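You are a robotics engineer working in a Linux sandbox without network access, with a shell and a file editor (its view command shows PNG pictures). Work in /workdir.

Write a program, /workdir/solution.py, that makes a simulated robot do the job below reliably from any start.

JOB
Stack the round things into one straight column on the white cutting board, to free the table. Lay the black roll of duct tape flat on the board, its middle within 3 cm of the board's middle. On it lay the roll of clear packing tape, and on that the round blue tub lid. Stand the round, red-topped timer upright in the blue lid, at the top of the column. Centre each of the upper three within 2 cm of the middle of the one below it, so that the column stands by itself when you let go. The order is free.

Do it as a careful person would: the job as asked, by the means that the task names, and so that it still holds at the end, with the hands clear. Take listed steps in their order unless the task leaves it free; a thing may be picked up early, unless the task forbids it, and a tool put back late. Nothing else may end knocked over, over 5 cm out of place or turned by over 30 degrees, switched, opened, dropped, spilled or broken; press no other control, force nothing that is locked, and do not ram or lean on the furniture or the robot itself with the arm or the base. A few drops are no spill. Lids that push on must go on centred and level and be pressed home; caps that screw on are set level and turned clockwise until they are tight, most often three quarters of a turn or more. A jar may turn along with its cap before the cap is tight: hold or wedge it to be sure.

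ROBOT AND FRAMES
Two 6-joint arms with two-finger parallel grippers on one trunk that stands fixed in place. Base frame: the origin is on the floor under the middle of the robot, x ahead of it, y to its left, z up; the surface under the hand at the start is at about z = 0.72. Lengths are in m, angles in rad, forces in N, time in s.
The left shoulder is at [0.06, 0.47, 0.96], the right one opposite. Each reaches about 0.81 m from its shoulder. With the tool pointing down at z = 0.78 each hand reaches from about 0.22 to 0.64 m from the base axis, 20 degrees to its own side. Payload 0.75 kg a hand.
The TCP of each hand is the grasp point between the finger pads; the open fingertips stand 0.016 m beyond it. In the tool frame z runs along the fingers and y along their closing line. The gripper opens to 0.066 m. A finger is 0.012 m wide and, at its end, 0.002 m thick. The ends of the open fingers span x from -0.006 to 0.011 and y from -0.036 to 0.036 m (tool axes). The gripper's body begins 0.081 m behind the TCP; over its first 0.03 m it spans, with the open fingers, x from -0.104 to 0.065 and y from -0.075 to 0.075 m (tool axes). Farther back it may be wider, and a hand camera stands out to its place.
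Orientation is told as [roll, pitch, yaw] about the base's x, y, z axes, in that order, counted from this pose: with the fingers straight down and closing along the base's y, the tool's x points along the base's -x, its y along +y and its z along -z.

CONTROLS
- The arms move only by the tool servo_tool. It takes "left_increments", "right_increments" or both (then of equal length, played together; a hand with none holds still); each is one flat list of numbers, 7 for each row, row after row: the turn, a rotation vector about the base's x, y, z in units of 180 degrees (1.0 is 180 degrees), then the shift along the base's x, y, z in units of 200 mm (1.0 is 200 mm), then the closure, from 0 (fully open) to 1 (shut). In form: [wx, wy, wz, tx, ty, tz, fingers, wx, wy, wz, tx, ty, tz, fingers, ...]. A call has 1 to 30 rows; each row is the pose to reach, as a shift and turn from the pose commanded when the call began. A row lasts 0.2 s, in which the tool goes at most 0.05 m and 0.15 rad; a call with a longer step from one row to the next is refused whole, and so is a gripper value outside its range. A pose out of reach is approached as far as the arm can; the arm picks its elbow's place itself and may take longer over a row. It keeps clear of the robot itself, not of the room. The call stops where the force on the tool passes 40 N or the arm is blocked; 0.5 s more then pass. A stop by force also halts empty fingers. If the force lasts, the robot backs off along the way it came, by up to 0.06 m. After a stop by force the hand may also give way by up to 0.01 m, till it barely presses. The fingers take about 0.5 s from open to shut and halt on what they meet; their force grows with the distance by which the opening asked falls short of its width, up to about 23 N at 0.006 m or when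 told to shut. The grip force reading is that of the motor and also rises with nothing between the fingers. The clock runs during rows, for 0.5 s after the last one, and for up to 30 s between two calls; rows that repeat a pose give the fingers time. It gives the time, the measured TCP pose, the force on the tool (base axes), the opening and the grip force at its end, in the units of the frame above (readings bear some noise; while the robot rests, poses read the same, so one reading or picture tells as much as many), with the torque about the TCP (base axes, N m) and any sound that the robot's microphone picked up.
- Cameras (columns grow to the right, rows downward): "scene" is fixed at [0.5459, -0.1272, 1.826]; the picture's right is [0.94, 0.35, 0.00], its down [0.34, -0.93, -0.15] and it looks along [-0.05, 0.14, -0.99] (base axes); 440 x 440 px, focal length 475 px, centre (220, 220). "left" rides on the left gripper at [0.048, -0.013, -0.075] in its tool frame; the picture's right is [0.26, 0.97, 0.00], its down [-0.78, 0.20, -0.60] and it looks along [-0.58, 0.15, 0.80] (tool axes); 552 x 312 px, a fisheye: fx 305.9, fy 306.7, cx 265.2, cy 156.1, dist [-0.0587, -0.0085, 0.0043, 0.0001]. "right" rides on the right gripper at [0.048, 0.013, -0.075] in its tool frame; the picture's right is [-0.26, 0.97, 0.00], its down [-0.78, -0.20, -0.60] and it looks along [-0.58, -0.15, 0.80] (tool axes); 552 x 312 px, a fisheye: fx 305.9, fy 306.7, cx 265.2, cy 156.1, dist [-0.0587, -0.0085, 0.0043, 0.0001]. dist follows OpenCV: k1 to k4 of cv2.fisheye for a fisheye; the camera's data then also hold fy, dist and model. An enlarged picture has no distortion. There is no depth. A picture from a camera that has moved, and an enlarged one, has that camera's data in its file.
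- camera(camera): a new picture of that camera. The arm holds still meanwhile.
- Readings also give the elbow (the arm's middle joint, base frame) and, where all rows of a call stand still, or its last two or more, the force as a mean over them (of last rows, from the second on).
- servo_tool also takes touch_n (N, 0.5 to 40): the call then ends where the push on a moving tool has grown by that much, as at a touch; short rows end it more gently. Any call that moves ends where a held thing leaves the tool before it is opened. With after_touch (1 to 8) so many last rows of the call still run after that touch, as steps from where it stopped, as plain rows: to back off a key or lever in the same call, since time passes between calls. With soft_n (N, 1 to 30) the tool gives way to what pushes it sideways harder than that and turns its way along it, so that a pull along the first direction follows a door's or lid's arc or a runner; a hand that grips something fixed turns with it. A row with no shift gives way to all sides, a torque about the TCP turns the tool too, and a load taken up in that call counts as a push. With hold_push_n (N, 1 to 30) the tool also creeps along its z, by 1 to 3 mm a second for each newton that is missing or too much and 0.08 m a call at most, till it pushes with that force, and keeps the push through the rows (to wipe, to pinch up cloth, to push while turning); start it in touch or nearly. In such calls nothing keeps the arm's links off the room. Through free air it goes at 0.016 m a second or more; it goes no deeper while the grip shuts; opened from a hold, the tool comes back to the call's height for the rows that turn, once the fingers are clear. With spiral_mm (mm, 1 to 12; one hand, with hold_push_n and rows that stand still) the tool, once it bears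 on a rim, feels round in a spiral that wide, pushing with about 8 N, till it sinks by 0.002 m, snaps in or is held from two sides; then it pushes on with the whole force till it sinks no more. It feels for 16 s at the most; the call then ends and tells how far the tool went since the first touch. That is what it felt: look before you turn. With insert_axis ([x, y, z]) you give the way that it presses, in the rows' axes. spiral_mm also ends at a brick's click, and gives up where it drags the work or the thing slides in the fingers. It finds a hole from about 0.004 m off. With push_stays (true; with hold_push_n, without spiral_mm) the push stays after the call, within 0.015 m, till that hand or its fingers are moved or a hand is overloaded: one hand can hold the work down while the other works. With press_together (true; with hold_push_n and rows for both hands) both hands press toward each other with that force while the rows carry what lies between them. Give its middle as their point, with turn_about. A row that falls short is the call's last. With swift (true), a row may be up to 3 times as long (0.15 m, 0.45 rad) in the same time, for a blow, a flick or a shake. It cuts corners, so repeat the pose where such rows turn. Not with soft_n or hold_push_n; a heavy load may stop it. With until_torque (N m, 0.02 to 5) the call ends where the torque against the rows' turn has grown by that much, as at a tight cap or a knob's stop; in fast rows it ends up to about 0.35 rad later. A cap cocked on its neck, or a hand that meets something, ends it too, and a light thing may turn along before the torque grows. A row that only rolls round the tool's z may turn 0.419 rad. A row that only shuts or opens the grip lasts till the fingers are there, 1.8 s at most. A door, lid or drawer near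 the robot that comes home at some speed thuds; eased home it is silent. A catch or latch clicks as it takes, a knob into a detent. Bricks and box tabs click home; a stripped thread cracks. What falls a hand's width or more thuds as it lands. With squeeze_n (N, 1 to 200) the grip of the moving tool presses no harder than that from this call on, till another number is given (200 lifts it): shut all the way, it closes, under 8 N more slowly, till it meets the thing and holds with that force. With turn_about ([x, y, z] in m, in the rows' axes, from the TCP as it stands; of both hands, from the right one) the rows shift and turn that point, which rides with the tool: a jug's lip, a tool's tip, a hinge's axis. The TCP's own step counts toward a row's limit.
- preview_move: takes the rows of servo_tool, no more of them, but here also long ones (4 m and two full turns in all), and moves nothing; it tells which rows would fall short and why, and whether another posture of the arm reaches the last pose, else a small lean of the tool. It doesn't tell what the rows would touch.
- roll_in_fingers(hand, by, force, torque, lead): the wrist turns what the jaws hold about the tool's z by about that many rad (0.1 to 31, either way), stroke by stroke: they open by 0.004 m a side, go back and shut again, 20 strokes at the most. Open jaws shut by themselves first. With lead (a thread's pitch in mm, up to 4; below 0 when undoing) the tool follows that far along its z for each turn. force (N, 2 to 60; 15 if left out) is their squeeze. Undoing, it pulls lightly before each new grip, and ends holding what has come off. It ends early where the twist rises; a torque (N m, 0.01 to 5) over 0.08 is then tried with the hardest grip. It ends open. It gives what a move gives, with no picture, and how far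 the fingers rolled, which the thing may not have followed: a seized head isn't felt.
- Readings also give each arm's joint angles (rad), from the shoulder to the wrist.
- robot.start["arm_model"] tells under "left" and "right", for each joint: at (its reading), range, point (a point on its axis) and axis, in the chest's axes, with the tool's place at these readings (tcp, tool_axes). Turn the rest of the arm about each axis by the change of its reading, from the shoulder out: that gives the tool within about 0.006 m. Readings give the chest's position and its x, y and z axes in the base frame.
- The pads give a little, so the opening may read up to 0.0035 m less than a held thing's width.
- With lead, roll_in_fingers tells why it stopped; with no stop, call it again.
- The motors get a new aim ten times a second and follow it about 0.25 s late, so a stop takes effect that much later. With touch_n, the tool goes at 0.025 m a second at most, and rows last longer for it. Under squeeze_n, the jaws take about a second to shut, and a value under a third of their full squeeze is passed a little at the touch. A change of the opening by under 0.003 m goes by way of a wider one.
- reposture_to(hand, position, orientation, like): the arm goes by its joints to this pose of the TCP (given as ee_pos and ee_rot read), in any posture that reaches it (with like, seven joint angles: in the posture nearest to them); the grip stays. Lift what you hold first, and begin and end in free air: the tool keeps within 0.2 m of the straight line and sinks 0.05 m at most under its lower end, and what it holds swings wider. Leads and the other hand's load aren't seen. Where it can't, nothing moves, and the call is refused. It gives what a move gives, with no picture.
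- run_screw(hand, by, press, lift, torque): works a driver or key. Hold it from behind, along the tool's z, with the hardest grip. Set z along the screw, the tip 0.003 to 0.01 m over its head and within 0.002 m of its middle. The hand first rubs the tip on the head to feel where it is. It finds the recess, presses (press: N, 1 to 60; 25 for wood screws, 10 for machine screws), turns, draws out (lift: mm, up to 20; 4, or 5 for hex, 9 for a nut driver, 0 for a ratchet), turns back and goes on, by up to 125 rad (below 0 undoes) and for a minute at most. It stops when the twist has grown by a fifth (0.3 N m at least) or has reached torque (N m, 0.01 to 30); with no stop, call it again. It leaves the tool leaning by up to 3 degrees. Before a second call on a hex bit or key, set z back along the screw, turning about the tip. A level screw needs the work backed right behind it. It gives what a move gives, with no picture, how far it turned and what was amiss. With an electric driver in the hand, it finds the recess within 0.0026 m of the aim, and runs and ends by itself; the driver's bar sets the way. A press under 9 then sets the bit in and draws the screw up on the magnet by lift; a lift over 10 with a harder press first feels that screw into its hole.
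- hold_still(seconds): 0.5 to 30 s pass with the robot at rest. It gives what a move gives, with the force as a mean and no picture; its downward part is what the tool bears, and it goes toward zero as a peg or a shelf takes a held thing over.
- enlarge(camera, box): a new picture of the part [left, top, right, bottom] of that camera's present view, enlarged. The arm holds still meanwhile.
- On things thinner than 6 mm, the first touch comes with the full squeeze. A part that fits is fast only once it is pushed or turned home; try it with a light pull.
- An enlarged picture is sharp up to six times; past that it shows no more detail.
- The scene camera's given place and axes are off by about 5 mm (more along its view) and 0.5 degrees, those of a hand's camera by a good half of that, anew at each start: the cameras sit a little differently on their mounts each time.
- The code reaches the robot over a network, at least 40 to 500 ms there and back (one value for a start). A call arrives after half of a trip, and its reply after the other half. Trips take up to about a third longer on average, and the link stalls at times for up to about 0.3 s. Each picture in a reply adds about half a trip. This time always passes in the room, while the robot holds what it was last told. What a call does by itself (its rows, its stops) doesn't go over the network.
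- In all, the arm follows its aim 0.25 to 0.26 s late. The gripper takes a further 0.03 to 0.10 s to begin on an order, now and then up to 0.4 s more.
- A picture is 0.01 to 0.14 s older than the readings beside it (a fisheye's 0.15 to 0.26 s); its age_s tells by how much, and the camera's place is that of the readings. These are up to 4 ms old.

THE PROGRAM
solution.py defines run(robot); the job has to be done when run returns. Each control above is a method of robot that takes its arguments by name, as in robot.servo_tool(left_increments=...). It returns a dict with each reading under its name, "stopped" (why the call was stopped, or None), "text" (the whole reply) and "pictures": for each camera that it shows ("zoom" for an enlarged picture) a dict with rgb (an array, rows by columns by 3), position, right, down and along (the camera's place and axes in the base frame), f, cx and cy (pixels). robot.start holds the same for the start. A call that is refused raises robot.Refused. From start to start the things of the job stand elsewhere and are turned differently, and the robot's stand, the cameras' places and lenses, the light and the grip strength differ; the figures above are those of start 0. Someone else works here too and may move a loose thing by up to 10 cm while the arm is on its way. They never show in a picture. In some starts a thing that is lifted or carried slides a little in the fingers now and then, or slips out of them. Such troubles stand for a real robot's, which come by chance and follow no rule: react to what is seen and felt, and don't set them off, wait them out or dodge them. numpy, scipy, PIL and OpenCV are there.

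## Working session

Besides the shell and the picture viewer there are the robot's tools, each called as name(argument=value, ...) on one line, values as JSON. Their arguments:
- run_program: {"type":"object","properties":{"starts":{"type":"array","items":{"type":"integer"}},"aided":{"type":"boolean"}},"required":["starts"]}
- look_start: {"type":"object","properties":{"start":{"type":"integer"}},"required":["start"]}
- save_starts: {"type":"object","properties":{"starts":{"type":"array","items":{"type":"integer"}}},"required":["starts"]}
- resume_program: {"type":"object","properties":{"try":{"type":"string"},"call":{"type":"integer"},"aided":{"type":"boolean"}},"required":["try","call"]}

Start 0 reads:
time_s: 0.0
left_ee_pos: [0.4618, 0.3255, 0.9761]
left_ee_rot: [0.005, 0.012, -0.002]
left_contact_force: [0.2, 0.6, 0.0]
left_moment: [0.0, 0.01, 0.03]
left_width: 0.066
left_finger_force: 0.2
left_joint angles: [0.346, 0.264, 0.0, 1.504, -0.002, 1.389, 0.342]
left_elbow: [0.1863, 0.4247, 1.2348]
right_ee_pos: [0.287, -0.0369, 0.9176]
right_ee_rot: [-0.011, 0.007, 0.0]
right_contact_force: [-0.3, -0.8, 0.5]
right_moment: [-0.02, -0.01, 0.0]
right_width: 0.0659
right_finger_force: 0.0
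right_joint angles: [1.087, 0.52, 0.0, 1.299, 0.002, 1.337, 1.086]
right_elbow: [0.1529, -0.2923, 1.1881]
chest position: [-0.0002, 0.0, 0.96]
chest axes: [[1.0, 0.0, 0.0], [0.0, 1.0, 0.0], [0.0, 0.0, 1.0]]
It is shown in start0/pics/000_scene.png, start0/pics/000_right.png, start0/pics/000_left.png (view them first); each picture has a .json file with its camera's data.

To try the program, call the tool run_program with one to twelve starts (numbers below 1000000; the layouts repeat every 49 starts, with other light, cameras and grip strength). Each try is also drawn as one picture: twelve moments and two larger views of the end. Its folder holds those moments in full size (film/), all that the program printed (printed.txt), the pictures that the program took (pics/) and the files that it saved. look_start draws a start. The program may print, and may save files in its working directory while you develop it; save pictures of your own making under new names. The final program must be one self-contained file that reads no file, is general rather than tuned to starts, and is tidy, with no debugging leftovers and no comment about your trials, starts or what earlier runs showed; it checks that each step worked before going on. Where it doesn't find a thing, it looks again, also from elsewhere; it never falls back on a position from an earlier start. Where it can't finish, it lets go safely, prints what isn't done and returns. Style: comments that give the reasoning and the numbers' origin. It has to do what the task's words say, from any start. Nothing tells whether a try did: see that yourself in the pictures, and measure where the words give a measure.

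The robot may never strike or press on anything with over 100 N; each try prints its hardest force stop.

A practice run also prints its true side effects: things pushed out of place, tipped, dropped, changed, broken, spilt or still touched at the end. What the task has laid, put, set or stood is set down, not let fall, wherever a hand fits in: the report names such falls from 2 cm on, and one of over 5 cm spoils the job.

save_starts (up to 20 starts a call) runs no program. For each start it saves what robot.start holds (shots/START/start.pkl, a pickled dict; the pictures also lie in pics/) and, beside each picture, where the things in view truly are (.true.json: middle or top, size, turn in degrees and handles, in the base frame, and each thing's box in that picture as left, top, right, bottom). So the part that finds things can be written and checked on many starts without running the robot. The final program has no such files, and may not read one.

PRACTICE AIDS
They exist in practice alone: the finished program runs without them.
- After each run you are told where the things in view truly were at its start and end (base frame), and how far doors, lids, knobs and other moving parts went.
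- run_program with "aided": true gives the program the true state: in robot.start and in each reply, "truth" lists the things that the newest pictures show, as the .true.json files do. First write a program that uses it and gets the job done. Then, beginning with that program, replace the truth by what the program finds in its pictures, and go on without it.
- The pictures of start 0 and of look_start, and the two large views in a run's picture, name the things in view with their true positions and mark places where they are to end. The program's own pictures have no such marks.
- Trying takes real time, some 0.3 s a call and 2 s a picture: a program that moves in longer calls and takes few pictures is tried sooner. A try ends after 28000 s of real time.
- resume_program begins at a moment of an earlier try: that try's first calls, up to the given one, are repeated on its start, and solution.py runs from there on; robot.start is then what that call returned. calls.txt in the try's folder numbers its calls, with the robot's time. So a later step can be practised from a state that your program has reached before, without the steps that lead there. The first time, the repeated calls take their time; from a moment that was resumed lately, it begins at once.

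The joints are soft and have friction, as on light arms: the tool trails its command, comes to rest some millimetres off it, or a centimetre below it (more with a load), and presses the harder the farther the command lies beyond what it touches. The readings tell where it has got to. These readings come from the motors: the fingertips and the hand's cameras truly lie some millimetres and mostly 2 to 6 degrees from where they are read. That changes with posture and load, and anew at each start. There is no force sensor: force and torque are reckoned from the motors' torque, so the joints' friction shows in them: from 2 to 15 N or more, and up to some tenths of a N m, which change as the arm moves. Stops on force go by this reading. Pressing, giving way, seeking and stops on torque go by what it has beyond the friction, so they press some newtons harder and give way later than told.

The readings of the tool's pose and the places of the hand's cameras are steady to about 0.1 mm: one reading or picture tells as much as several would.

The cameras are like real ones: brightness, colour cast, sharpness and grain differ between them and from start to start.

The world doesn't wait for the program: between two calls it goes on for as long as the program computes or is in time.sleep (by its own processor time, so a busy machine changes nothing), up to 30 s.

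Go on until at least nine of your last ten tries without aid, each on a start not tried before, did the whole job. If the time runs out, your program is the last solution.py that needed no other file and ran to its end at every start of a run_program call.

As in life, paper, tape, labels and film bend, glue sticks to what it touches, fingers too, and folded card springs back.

```bash
cd /workdir; ls -laR . | head -50; for f in start0/pics/*.json; do echo $f; cat $f; echo; done; nproc; python3 -V
```

```text
.:
total 16
drwxr-xr-x  4 agent agent 4096 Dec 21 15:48 .
drwxr-xr-x 22 root  root  4096 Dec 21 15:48 ..
drwxr-xr-x  2 agent agent 4096 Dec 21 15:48 pics
drwxr-xr-x  3 agent agent 4096 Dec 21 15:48 start0

./pics:
total 8
drwxr-xr-x 2 agent agent 4096 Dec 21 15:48 .
drwxr-xr-x 4 agent agent 4096 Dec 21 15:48 ..

./start0:
total 12
drwxr-xr-x 3 agent agent 4096 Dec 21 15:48 .
drwxr-xr-x 4 agent agent 4096 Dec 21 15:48 ..
drwxr-xr-x 2 agent agent 4096 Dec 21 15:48 pics

./start0/pics:
total 700
drwxr-xr-x 2 agent agent   4096 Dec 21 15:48 .
drwxr-xr-x 3 agent agent   4096 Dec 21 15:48 ..
-rw-r--r-- 1 agent agent    274 Jan  1  1970 000_left.json
-rw-r--r-- 1 agent agent 208047 Jan  1  1970 000_left.png
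-rw-r--r-- 1 agent agent    277 Jan  1  1970 000_right.json
-rw-r--r-- 1 agent agent 215391 Jan  1  1970 000_right.png
-rw-r--r-- 1 agent agent    196 Jan  1  1970 000_scene.json
-rw-r--r-- 1 agent agent 268003 Jan  1  1970 000_scene.png
start0/pics/000_left.json
{"position": [0.415, 0.3122, 1.0516], "right": [-0.2532, 0.9674, 0.0078], "down": [0.7845, 0.2006, 0.5868], "along": [0.5661, 0.1547, -0.8098], "f": 305.9, "cx": 265.2, "cy": 156.1, "fy": 306.7, "dist": [-0.0587, -0.0085, 0.0043, 0.0001], "model": "fisheye", "age_s": 0.212}
start0/pics/000_right.json
{"position": [0.2386, -0.0248, 0.9924], "right": [0.2559, 0.9666, -0.0144], "down": [0.781, -0.1979, 0.5923], "along": [0.5697, -0.1628, -0.8056], "f": 305.9, "cx": 265.2, "cy": 156.1, "fy": 306.7, "dist": [-0.0587, -0.0085, 0.0043, 0.0001], "model": "fisheye", "age_s": 0.206}
start0/pics/000_scene.json
{"position": [0.5459, -0.1272, 1.826], "right": [0.9384, 0.3456, 0.0], "down": [0.3415, -0.9273, -0.153], "along": [-0.0529, 0.1436, -0.9882], "f": 474.8, "cx": 220.0, "cy": 220.0, "age_s": 0.105}
2
Python 3.13.15
```

View /workdir/start0/pics/000_scene.png

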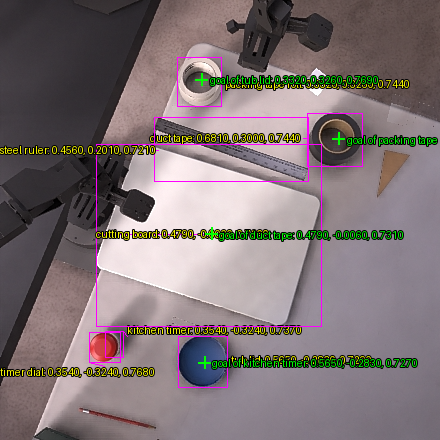

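View /workdir/start0/pics/000_right.png

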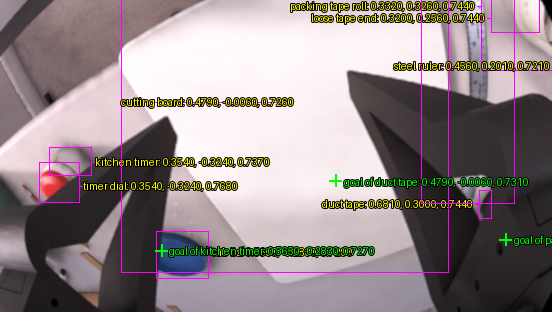

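View /workdir/start0/pics/000_left.png

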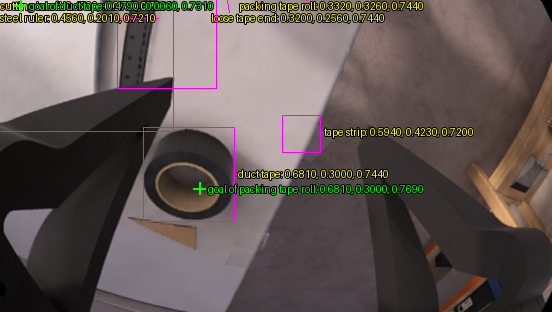

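save_starts(starts=[0,1,2,3,4,5,6,7,8,9,10,11,12,13,14,15,16,17,18,19])

```text
shots/0: start.pkl, pics/000_scene.true.json, pics/000_right.true.json, pics/000_left.true.json
shots/1: start.pkl, pics/000_scene.true.json, pics/000_right.true.json, pics/000_left.true.json
shots/2: start.pkl, pics/000_scene.true.json, pics/000_right.true.json, pics/000_left.true.json
shots/3: start.pkl, pics/000_scene.true.json, pics/000_right.true.json, pics/000_left.true.json
shots/4: start.pkl, pics/000_scene.true.json, pics/000_right.true.json, pics/000_left.true.json
shots/5: start.pkl, pics/000_scene.true.json, pics/000_right.true.json, pics/000_left.true.json
shots/6: start.pkl, pics/000_scene.true.json, pics/000_right.true.json, pics/000_left.true.json
shots/7: start.pkl, pics/000_scene.true.json, pics/000_right.true.json, pics/000_left.true.json
shots/8: start.pkl, pics/000_scene.true.json, pics/000_right.true.json, pics/000_left.true.json
shots/9: start.pkl, pics/000_scene.true.json, pics/000_right.true.json, pics/000_left.true.json
shots/10: start.pkl, pics/000_scene.true.json, pics/000_right.true.json, pics/000_left.true.json
shots/11: start.pkl, pics/000_scene.true.json, pics/000_right.true.json, pics/000_left.true.json
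shots/12: start.pkl, pics/000_scene.true.json, pics/000_right.true.json, pics/000_left.true.json
shots/13: start.pkl, pics/000_scene.true.json, pics/000_right.true.json, pics/000_left.true.json
shots/14: start.pkl, pics/000_scene.true.json, pics/000_right.true.json, pics/000_left.true.json
shots/15: start.pkl, pics/000_scene.true.json, pics/000_right.true.json, pics/000_left.true.json
shots/16: start.pkl, pics/000_scene.true.json, pics/000_right.true.json, pics/000_left.true.json
shots/17: start.pkl, pics/000_scene.true.json, pics/000_right.true.json, pics/000_left.true.json
shots/18: start.pkl, pics/000_scene.true.json, pics/000_right.true.json, pics/000_left.true.json
shots/19: start.pkl, pics/000_scene.true.json, pics/000_right.true.json, pics/000_left.true.json
```

```bash
cd /workdir; ls shots/0 shots/0/pics; cat shots/0/pics/000_scene.true.json; python3 -c "
import pickle
s=pickle.load(open('shots/0/start.pkl','rb'))
for k,v in s.items():
    if k=='pictures':
        for c,p in v.items(): print(c,{a:(b.shape if hasattr(b,'shape') and b.ndim==3 else b) for a,b in p.items()})
    else: print(k,repr(v))
"
```

```text
shots/0:
pics
start.pkl

shots/0/pics:
000_left.json
000_left.png
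000_left.true.json
000_right.json
000_right.png
000_right.true.json
000_scene.json
000_scene.png
000_scene.true.json
{"time_s": 0.0, "things": [{"name": "duct tape", "centre": [0.681, 0.3, 0.744], "size": [0.115, 0.115, 0.048], "yaw": -73.0, "tilt": 0, "foot_top_z": [0.72, 0.768], "box": [307, 113, 362, 166]}, {"name": "cutting board", "top": [0.479, -0.006, 0.731], "size": [0.29, 0.43], "yaw": -88.0}, {"name": "packing tape roll", "centre": [0.332, 0.326, 0.744], "size": [0.105, 0.105, 0.048], "yaw": 116.0, "tilt": 0, "foot_top_z": [0.72, 0.768], "box": [177, 57, 221, 106]}, {"name": "tub lid", "centre": [0.565, -0.283, 0.729], "size": [0.11, 0.108, 0.018], "yaw": 90.0, "tilt": 0, "foot_top_z": [0.72, 0.738], "box": [178, 336, 227, 387]}, {"name": "kitchen timer", "centre": [0.354, -0.324, 0.737], "size": [0.062, 0.062, 0.034], "yaw": -108.0, "tilt": 0, "foot_top_z": [0.72, 0.754], "box": [105, 331, 123, 357]}, {"name": "cutting board", "centre": [0.479, -0.006, 0.726], "size": [0.314, 0.46, 0.012], "yaw": -88.0, "tilt": 0, "foot_top_z": [0.72, 0.731], "box": [96, 144, 321, 326]}, {"name": "loose tape end", "centre": [0.32, 0.256, 0.744], "handles": [[0.3, 0.243, 0.755]], "moves": "turns", "axis": [0.0, 0.0, 1.0], "pivot": [0.346, 0.275, 0.744], "now": 0.0, "shut_open": [-12.0, 100.0]}, {"name": "steel ruler", "centre": [0.456, 0.201, 0.721], "size": [0.383, 0.032, 0.002], "yaw": -179.0, "tilt": 0, "foot_top_z": [0.72, 0.722], "box": [154, 117, 308, 181]}, {"name": "tape strip", "centre": [0.594, 0.423, 0.72], "size": [0.03, 0.048, 0.001], "yaw": -110.0, "tilt": 0, "foot_top_z": [0.72, 0.721]}, {"name": "timer dial", "centre": [0.354, -0.324, 0.768], "moves": "turns", "axis": [0.0, 0.0, -1.0], "pivot": [0.354, -0.324, 0.759], "now": 0.0, "shut_open": [0.0, 355.0], "box":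 [89, 332, 120, 362]}]}stopped None
text 'time_s: 0.0\nleft_ee_pos: [0.4618, 0.3255, 0.9761]\nleft_ee_rot: [0.005, 0.012, -0.002]\nleft_contact_force: [0.2, 0.6, 0.0]\nleft_moment: [0.0, 0.01, 0.03]\nleft_width: 0.066\nleft_finger_force: 0.2\nleft_joint angles: [0.346, 0.264, 0.0, 1.504, -0.002, 1.389, 0.342]\nleft_elbow: [0.1863, 0.4247, 1.2348]\nright_ee_pos: [0.287, -0.0369, 0.9176]\nright_ee_rot: [-0.011, 0.007, 0.0]\nright_contact_force: [-0.3, -0.8, 0.5]\nright_moment: [-0.02, -0.01, 0.0]\nright_width: 0.0659\nright_finger_force: 0.0\nright_joint angles: [1.087, 0.52, 0.0, 1.299, 0.002, 1.337, 1.086]\nright_elbow: [0.1529, -0.2923, 1.1881]\nchest position: [-0.0002, 0.0, 0.96]\nchest axes: [[1.0, 0.0, 0.0], [0.0, 1.0, 0.0], [0.0, 0.0, 1.0]]'
time_s 0.0
left_ee_pos [0.4618, 0.3255, 0.9761]
left_ee_rot [0.005, 0.012, -0.002]
left_contact_force [0.2, 0.6, 0.0]
left_moment [0.0, 0.01, 0.03]
left_width 0.066
left_finger_force 0.2
left_joint angles [0.346, 0.264, 0.0, 1.504, -0.002, 1.389, 0.342]
left_elbow [0.1863, 0.4247, 1.2348]
right_ee_pos [0.287, -0.0369, 0.9176]
right_ee_rot [-0.011, 0.007, 0.0]
right_contact_force [-0.3, -0.8, 0.5]
right_moment [-0.02, -0.01, 0.0]
right_width 0.0659
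right_finger_force 0.0
right_joint angles [1.087, 0.52, 0.0, 1.299, 0.002, 1.337, 1.086]
right_elbow [0.1529, -0.2923, 1.1881]
chest position [-0.0002, 0.0, 0.96]
chest axes [[1.0, 0.0, 0.0], [0.0, 1.0, 0.0], [0.0, 0.0, 1.0]]
scene {'position': array([ 0.5459, -0.1272,  1.826 ]), 'right': array([0.9384, 0.3456, 0.    ]), 'down': array([ 0.3415, -0.9273, -0.153 ]), 'along': array([-0.0529,  0.1436, -0.9882]), 'f': 474.8, 'cx': 220.0, 'cy': 220.0, 'age_s': 0.105, 'rgb': (440, 440, 3)}
right {'position': array([ 0.2386, -0.0248,  0.9924]), 'right': array([ 0.2559,  0.9666, -0.0144]), 'down': array([ 0.781 , -0.1979,  0.5923]), 'along': array([ 0.5697, -0.1628, -0.8056]), 'f': 305.9, 'cx': 265.2, 'cy': 156.1, 'fy': 306.7, 'dist': array([-0.0587, -0.0085,  0.0043,  0.0001]), 'model': 'fisheye', 'age_s': 0.206, 'rgb': (312, 552, 3)}
left {'position': array([0.415 , 0.3122, 1.0516]), 'right': array([-0.2532,  0.9674,  0.0078]), 'down': array([0.7845, 0.2006, 0.5868]), 'along': array([ 0.5661,  0.1547, -0.8098]), 'f': 305.9, 'cx': 265.2, 'cy': 156.1, 'fy': 306.7, 'dist': array([-0.0587, -0.0085,  0.0043,  0.0001]), 'model': 'fisheye', 'age_s': 0.212, 'rgb': (312, 552, 3)}
arm_model {'left': {'at': [0.34505, 0.26267, 0.0, 1.50412, -0.00105, 1.38946, 0.34226], 'range': [[-3.05433, 3.05433], [-1.81514, 1.22173], [0.0, 0.0], [0.03491, 3.10669], [-3.05433, 3.05433], [-1.8326, 2.19911], [-3.05433, 3.05433]], 'point': [[0.06, 0.47, -0.0481], [0.06, 0.47, 0.0], [0.06, 0.47, 0.0], [0.1874, 0.4242, 0.2742], [0.372, 0.3578, 0.2353], [0.4643, 0.3247, 0.2158], [0.4629, 0.3253, 0.1111]], 'axis': [[0.0, 0.0, -1.0], [0.3382, 0.9411, 0.0], [0.0, 0.0, 0.0], [0.3382, 0.9411, 0.0], [-0.923, 0.3318, 0.1947], [0.3384, 0.941, 0.001], [0.0134, -0.0059, 0.9999]], 'slides': [False, False, False, False, False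, False, False], 'tcp': [0.4617, 0.3258, 0.0161], 'tool_axes': [[-0.9999, 0.0021, 0.0126], [0.0021, 1.0, 0.0059], [-0.0126, 0.0059, -0.9999]]}, 'right': {'at': [1.08734, 0.51958, 0.0, 1.2987, 0.00244, 1.3371, 1.08542], 'range': [[-3.05433, 3.05433], [-1.81514, 1.22173], [0.0, 0.0], [0.03491, 3.10669], [-3.05433, 3.05433], [-1.8326, 2.19911], [-3.05433, 3.05433]], 'point': [[0.06, -0.47, -0.048], [0.06, -0.47, 0.0], [0.06, -0.47, 0.0], [0.1533, -0.2924, 0.2309], [0.2434, -0.1207, 0.1819], [0.2885, -0.0348, 0.1574], [0.2876, -0.036, 0.0527]], 'axis': [[0.0, 0.0, 1.0], [-0.8854, 0.4648, 0.0], [0.0, 0.0, 0.0], [-0.8854, 0.4648, 0.0], [0.4507, 0.8584, -0.2448], [-0.8851, 0.4654, 0.0024], [-0.0085, -0.0109, -0.9999]], 'slides': [False, False, False, False, False, False, False], 'tcp': [0.2869, -0.037, -0.0423], 'tool_axes': [[-1.0, -0.0005, 0.0077], [-0.0005, 0.9999, -0.0109], [-0.0077, -0.0109, -0.9999]]}}
```

save_starts(starts=[20,21,22,23,24,25,26,27,28,29,30,31,32,33,34,35,36,37,38])

```text
shots/20: start.pkl, pics/000_scene.true.json, pics/000_right.true.json, pics/000_left.true.json
shots/21: start.pkl, pics/000_scene.true.json, pics/000_right.true.json, pics/000_left.true.json
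shots/22: start.pkl, pics/000_scene.true.json, pics/000_right.true.json, pics/000_left.true.json
shots/23: start.pkl, pics/000_scene.true.json, pics/000_right.true.json, pics/000_left.true.json
shots/24: start.pkl, pics/000_scene.true.json, pics/000_right.true.json, pics/000_left.true.json
shots/25: start.pkl, pics/000_scene.true.json, pics/000_right.true.json, pics/000_left.true.json
shots/26: start.pkl, pics/000_scene.true.json, pics/000_right.true.json, pics/000_left.true.json
shots/27: start.pkl, pics/000_scene.true.json, pics/000_right.true.json, pics/000_left.true.json
shots/28: start.pkl, pics/000_scene.true.json, pics/000_right.true.json, pics/000_left.true.json
shots/29: start.pkl, pics/000_scene.true.json, pics/000_right.true.json, pics/000_left.true.json
shots/30: start.pkl, pics/000_scene.true.json, pics/000_right.true.json, pics/000_left.true.json
shots/31: start.pkl, pics/000_scene.true.json, pics/000_right.true.json, pics/000_left.true.json
shots/32: start.pkl, pics/000_scene.true.json, pics/000_right.true.json, pics/000_left.true.json
shots/33: start.pkl, pics/000_scene.true.json, pics/000_right.true.json, pics/000_left.true.json
shots/34: start.pkl, pics/000_scene.true.json, pics/000_right.true.json, pics/000_left.true.json
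shots/35: start.pkl, pics/000_scene.true.json, pics/000_right.true.json, pics/000_left.true.json
shots/36: start.pkl, pics/000_scene.true.json, pics/000_right.true.json, pics/000_left.true.json
shots/37: start.pkl, pics/000_scene.true.json, pics/000_right.true.json, pics/000_left.true.json
shots/38: start.pkl, pics/000_scene.true.json, pics/000_right.true.json, pics/000_left.true.json
```

```bash
cd /workdir; mkdir -p dev; cat > dev/sheet.py <<'E'
import pickle,sys,numpy as np,cv2
def sheet(ids,name,cam='scene',cols=4):
    ims=[]
    for i in ids:
        s=pickle.load(open(f'shots/{i}/start.pkl','rb'))
        im=s['pictures'][cam]['rgb'][:,:,::-1].copy()
        cv2.putText(im,str(i),(5,20),0,0.7,(0,255,255),2)
        ims.append(im)
    while len(ims)%cols: ims.append(ims[0]*0)
    cv2.imwrite(name,np.vstack([np.hstack(ims[i:i+cols]) for i in range(0,len(ims),cols)]))
sheet(range(0,12),'dev/a.png');sheet(range(12,24),'dev/b.png');sheet(range(24,36),'dev/c.png')
E
python3 dev/sheet.py
python3 - <<'E'
import json,pickle,glob
import numpy as np
for i in range(39):
    t=json.load(open(f'/workdir/shots/{i}/pics/000_scene.true.json'))['things']
    s=pickle.load(open(f'/workdir/shots/{i}/start.pkl','rb'))
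    print(i, 'cam',s['pictures']['scene']['position'],s['pictures']['scene']['f'],'L',s['left_ee_pos'],'R',s['right_ee_pos'], s['chest position'])
    for x in t:
        if 'size' in x and 'centre' in x: print('    ',x['name'],x['centre'],x['size'],x['yaw'],x['foot_top_z'],x.get('tilt'))
    if i>9: break
E
```

```text
0 cam [ 0.5459 -0.1272  1.826 ] 474.8 L [0.4618, 0.3255, 0.9761] R [0.287, -0.0369, 0.9176] [-0.0002, 0.0, 0.96]
     duct tape [0.681, 0.3, 0.744] [0.115, 0.115, 0.048] -73.0 [0.72, 0.768] 0
     packing tape roll [0.332, 0.326, 0.744] [0.105, 0.105, 0.048] 116.0 [0.72, 0.768] 0
     tub lid [0.565, -0.283, 0.729] [0.11, 0.108, 0.018] 90.0 [0.72, 0.738] 0
     kitchen timer [0.354, -0.324, 0.737] [0.062, 0.062, 0.034] -108.0 [0.72, 0.754] 0
     cutting board [0.479, -0.006, 0.726] [0.314, 0.46, 0.012] -88.0 [0.72, 0.731] 0
     steel ruler [0.456, 0.201, 0.721] [0.383, 0.032, 0.002] -179.0 [0.72, 0.722] 0
     tape strip [0.594, 0.423, 0.72] [0.03, 0.048, 0.001] -110.0 [0.72, 0.721] 0
1 cam [0.7783 0.0224 1.8226] 420.9 L [0.4489, 0.3042, 0.9738] R [0.3316, -0.1241, 1.0134] [0.0001, 0.0, 0.9602]
     duct tape [0.67, 0.301, 0.744] [0.115, 0.115, 0.048] 88.0 [0.72, 0.768] 0
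     packing tape roll [0.419, 0.355, 0.744] [0.105, 0.105, 0.048] 41.0 [0.72, 0.768] 0
     tub lid [0.69, -0.357, 0.729] [0.11, 0.108, 0.018] -89.0 [0.72, 0.738] 0
     kitchen timer [0.418, -0.36, 0.737] [0.062, 0.062, 0.034] -99.0 [0.72, 0.754] 0
     steel ruler [0.502, 0.158, 0.721] [0.383, 0.032, 0.002] -180.0 [0.72, 0.722] 0
     tape strip [0.594, 0.422, 0.72] [0.03, 0.048, 0.001] -110.0 [0.72, 0.721] 0
     cutting board [0.525, -0.048, 0.726] [0.314, 0.46, 0.012] -88.0 [0.72, 0.731] 0
2 cam [0.8841 0.2533 1.9284] 308.7 L [0.295, 0.744, 0.9587] R [0.4019, -0.1146, 0.9639] [-0.0, -0.0001, 0.96]
     duct tape [0.675, 0.358, 0.744] [0.115, 0.115, 0.048] 157.0 [0.72, 0.768] 0
     packing tape roll [0.492, 0.235, 0.744] [0.105, 0.105, 0.048] -102.0 [0.72, 0.768] 0
     tub lid [0.723, -0.336, 0.729] [0.11, 0.108, 0.018] 100.0 [0.72, 0.738] 0
     kitchen timer [0.491, -0.306, 0.737] [0.062, 0.062, 0.034] 41.0 [0.72, 0.754] 0
     cutting board [0.529, -0.075, 0.726] [0.314, 0.46, 0.012] -88.0 [0.72, 0.731] 0
     steel ruler [0.506, 0.132, 0.721] [0.383, 0.032, 0.002] -180.0 [0.72, 0.722] 0
     pencil [0.48, -0.415, 0.724] [0.172, 0.008, 0.008] 7.0 [0.72, 0.728] 0
3 cam [0.8165 0.0181 1.7701] 418.9 L [0.3675, 0.2002, 1.0382] R [0.3961, -0.132, 0.9627] [-0.0, -0.0, 0.96]
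     duct tape [0.696, 0.288, 0.744] [0.115, 0.115, 0.048] 23.0 [0.72, 0.768] 0
     packing tape roll [0.373, 0.262, 0.744] [0.105, 0.105, 0.048] -38.0 [0.72, 0.768] 0
     tub lid [0.684, -0.336, 0.729] [0.11, 0.108, 0.018] 166.0 [0.72, 0.738] 0
     kitchen timer [0.481, -0.346, 0.737] [0.062, 0.062, 0.034] -136.0 [0.72, 0.754] 0
     cutting board [0.518, -0.048, 0.726] [0.314, 0.46, 0.012] -88.0 [0.72, 0.731] 0
     steel ruler [0.495, 0.158, 0.721] [0.383, 0.032, 0.002] -179.0 [0.72, 0.722] 0
     pencil [0.43, -0.465, 0.724] [0.172, 0.008, 0.008] 7.0 [0.72, 0.728] 0
4 cam [ 0.4011 -0.1492  1.8109] 414.6 L [0.3769, 0.1813, 0.9858] R [0.3884, -0.1538, 0.9808] [-0.0001, 0.0, 0.9599]
     duct tape [0.486, 0.243, 0.744] [0.115, 0.115, 0.048] 46.0 [0.72, 0.768] 0
     packing tape roll [0.32, 0.191, 0.744] [0.105, 0.105, 0.048] 4.0 [0.72, 0.768] 0
     tub lid [0.647, -0.371, 0.729] [0.11, 0.108, 0.018] 171.0 [0.72, 0.738] 0
     kitchen timer [0.485, -0.343, 0.737] [0.062, 0.062, 0.034] -107.0 [0.72, 0.754] 0
     cutting board [0.479, -0.122, 0.726] [0.314, 0.46, 0.012] -88.0 [0.72, 0.731] 0
     steel ruler [0.456, 0.085, 0.721] [0.383, 0.032, 0.002] -180.0 [0.72, 0.722] 0
     pencil [0.43, -0.465, 0.724] [0.172, 0.008, 0.008] 7.0 [0.72, 0.728] 0
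5 cam [0.3847 0.2732 1.9533] 463.9 L [0.2931, 0.7479, 1.0079] R [0.3451, -0.0751, 0.9911] [-0.0001, 0.0001, 0.96]
     duct tape [0.686, 0.256, 0.744] [0.115, 0.115, 0.048] -162.0 [0.72, 0.768] 0
     packing tape roll [0.358, 0.31, 0.744] [0.105, 0.105, 0.048] 24.0 [0.72, 0.768] 0
     tub lid [0.684, -0.307, 0.729] [0.11, 0.108, 0.018] 177.0 [0.72, 0.738] 0
     kitchen timer [0.514, -0.319, 0.737] [0.062, 0.062, 0.034] 87.0 [0.72, 0.754] 0
     cutting board [0.512, -0.03, 0.726] [0.314, 0.46, 0.012] -89.0 [0.72, 0.731] 0
     steel ruler [0.425, 0.158, 0.721] [0.383, 0.032, 0.002] -179.0 [0.72, 0.722] 0
6 cam [0.7275 0.2489 1.7747] 439.6 L [0.4354, 0.3075, 1.0129] R [0.3512, -0.0387, 0.9599] [0.0002, 0.0001, 0.9601]
     duct tape [0.596, 0.325, 0.744] [0.115, 0.115, 0.048] 106.0 [0.72, 0.768] 0
     packing tape roll [0.428, 0.37, 0.744] [0.105, 0.105, 0.048] 68.0 [0.72, 0.768] 0
     tub lid [0.678, -0.274, 0.729] [0.11, 0.108, 0.018] 98.0 [0.72, 0.738] 0
     kitchen timer [0.469, -0.231, 0.737] [0.062, 0.062, 0.034] 73.0 [0.72, 0.754] 0
     cutting board [0.549, -0.001, 0.726] [0.314, 0.46, 0.012] -85.0 [0.72, 0.731] 0
     steel ruler [0.501, 0.208, 0.721] [0.383, 0.032, 0.002] -180.0 [0.72, 0.722] 0
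7 cam [0.6653 0.0326 1.7821] 421.5 L [0.4168, 0.3203, 0.9483] R [0.3486, -0.061, 0.9983] [0.0002, 0.0001, 0.9598]
     duct tape [0.66, 0.324, 0.744] [0.115, 0.115, 0.048] -14.0 [0.72, 0.768] 0
     packing tape roll [0.446, 0.317, 0.744] [0.105, 0.105, 0.048] -115.0 [0.72, 0.768] 0
     tub lid [0.594, -0.333, 0.729] [0.11, 0.108, 0.018] -92.0 [0.72, 0.738] 0
     kitchen timer [0.468, -0.267, 0.737] [0.062, 0.062, 0.034] -137.0 [0.72, 0.754] 0
     steel ruler [0.456, 0.214, 0.721] [0.383, 0.032, 0.002] -180.0 [0.72, 0.722] 0
     cutting board [0.438, 0.02, 0.726] [0.314, 0.46, 0.012] -93.0 [0.72, 0.731] 0
8 cam [ 0.6847 -0.1909  1.7494] 343.9 L [0.3619, 0.2101, 1.0447] R [0.3418, -0.0931, 1.02] [-0.0, -0.0, 0.9599]
     duct tape [0.659, 0.292, 0.744] [0.115, 0.115, 0.048] -89.0 [0.72, 0.768] 0
     packing tape roll [0.473, 0.236, 0.744] [0.105, 0.105, 0.048] 14.0 [0.72, 0.768] 0
     tub lid [0.614, -0.314, 0.729] [0.11, 0.108, 0.018] -79.0 [0.72, 0.738] 0
     kitchen timer [0.422, -0.325, 0.737] [0.062, 0.062, 0.034] 180.0 [0.72, 0.754] 0
     cutting board [0.479, -0.056, 0.726] [0.314, 0.46, 0.012] -88.0 [0.72, 0.731] 0
     steel ruler [0.456, 0.151, 0.721] [0.383, 0.032, 0.002] -179.0 [0.72, 0.722] 0
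9 cam [0.4557 0.1355 1.7927] 356.7 L [0.4638, 0.3274, 0.9942] R [0.34, -0.0948, 0.9183] [-0.0001, 0.0001, 0.9599]
     duct tape [0.754, 0.347, 0.744] [0.115, 0.115, 0.048] -147.0 [0.72, 0.768] 0
     packing tape roll [0.37, 0.319, 0.744] [0.105, 0.105, 0.048] 87.0 [0.72, 0.768] 0
     tub lid [0.683, -0.277, 0.729] [0.11, 0.108, 0.018] -162.0 [0.72, 0.738] 0
     kitchen timer [0.544, -0.245, 0.737] [0.062, 0.062, 0.034] 94.0 [0.72, 0.754] 0
     cutting board [0.529, -0.029, 0.726] [0.314, 0.46, 0.012] -88.0 [0.72, 0.731] 0
     steel ruler [0.506, 0.178, 0.721] [0.383, 0.032, 0.002] -180.0 [0.72, 0.722] 0
     pencil [0.48, -0.415, 0.724] [0.172, 0.008, 0.008] 7.0 [0.72, 0.728] 0
10 cam [ 0.596  -0.032   1.8292] 336.0 L [0.4342, 0.3144, 1.0238] R [0.3973, -0.1287, 0.9675] [-0.0001, -0.0001, 0.96]
     duct tape [0.712, 0.342, 0.744] [0.115, 0.115, 0.048] 85.0 [0.72, 0.768] 0
     packing tape roll [0.355, 0.252, 0.744] [0.105, 0.105, 0.048] -66.0 [0.72, 0.768] 0
     tub lid [0.554, -0.325, 0.729] [0.11, 0.108, 0.018] 100.0 [0.72, 0.738] 0
     kitchen timer [0.313, -0.32, 0.737] [0.062, 0.062, 0.034] -166.0 [0.72, 0.754] 0
     cutting board [0.512, -0.087, 0.726] [0.314, 0.46, 0.012] 89.0 [0.72, 0.731] 0
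     steel ruler [0.456, 0.152, 0.721] [0.383, 0.032, 0.002] -180.0 [0.72, 0.722] 0
     tape strip [0.594, 0.372, 0.72] [0.03, 0.048, 0.001] -110.0 [0.72, 0.721] 0
```

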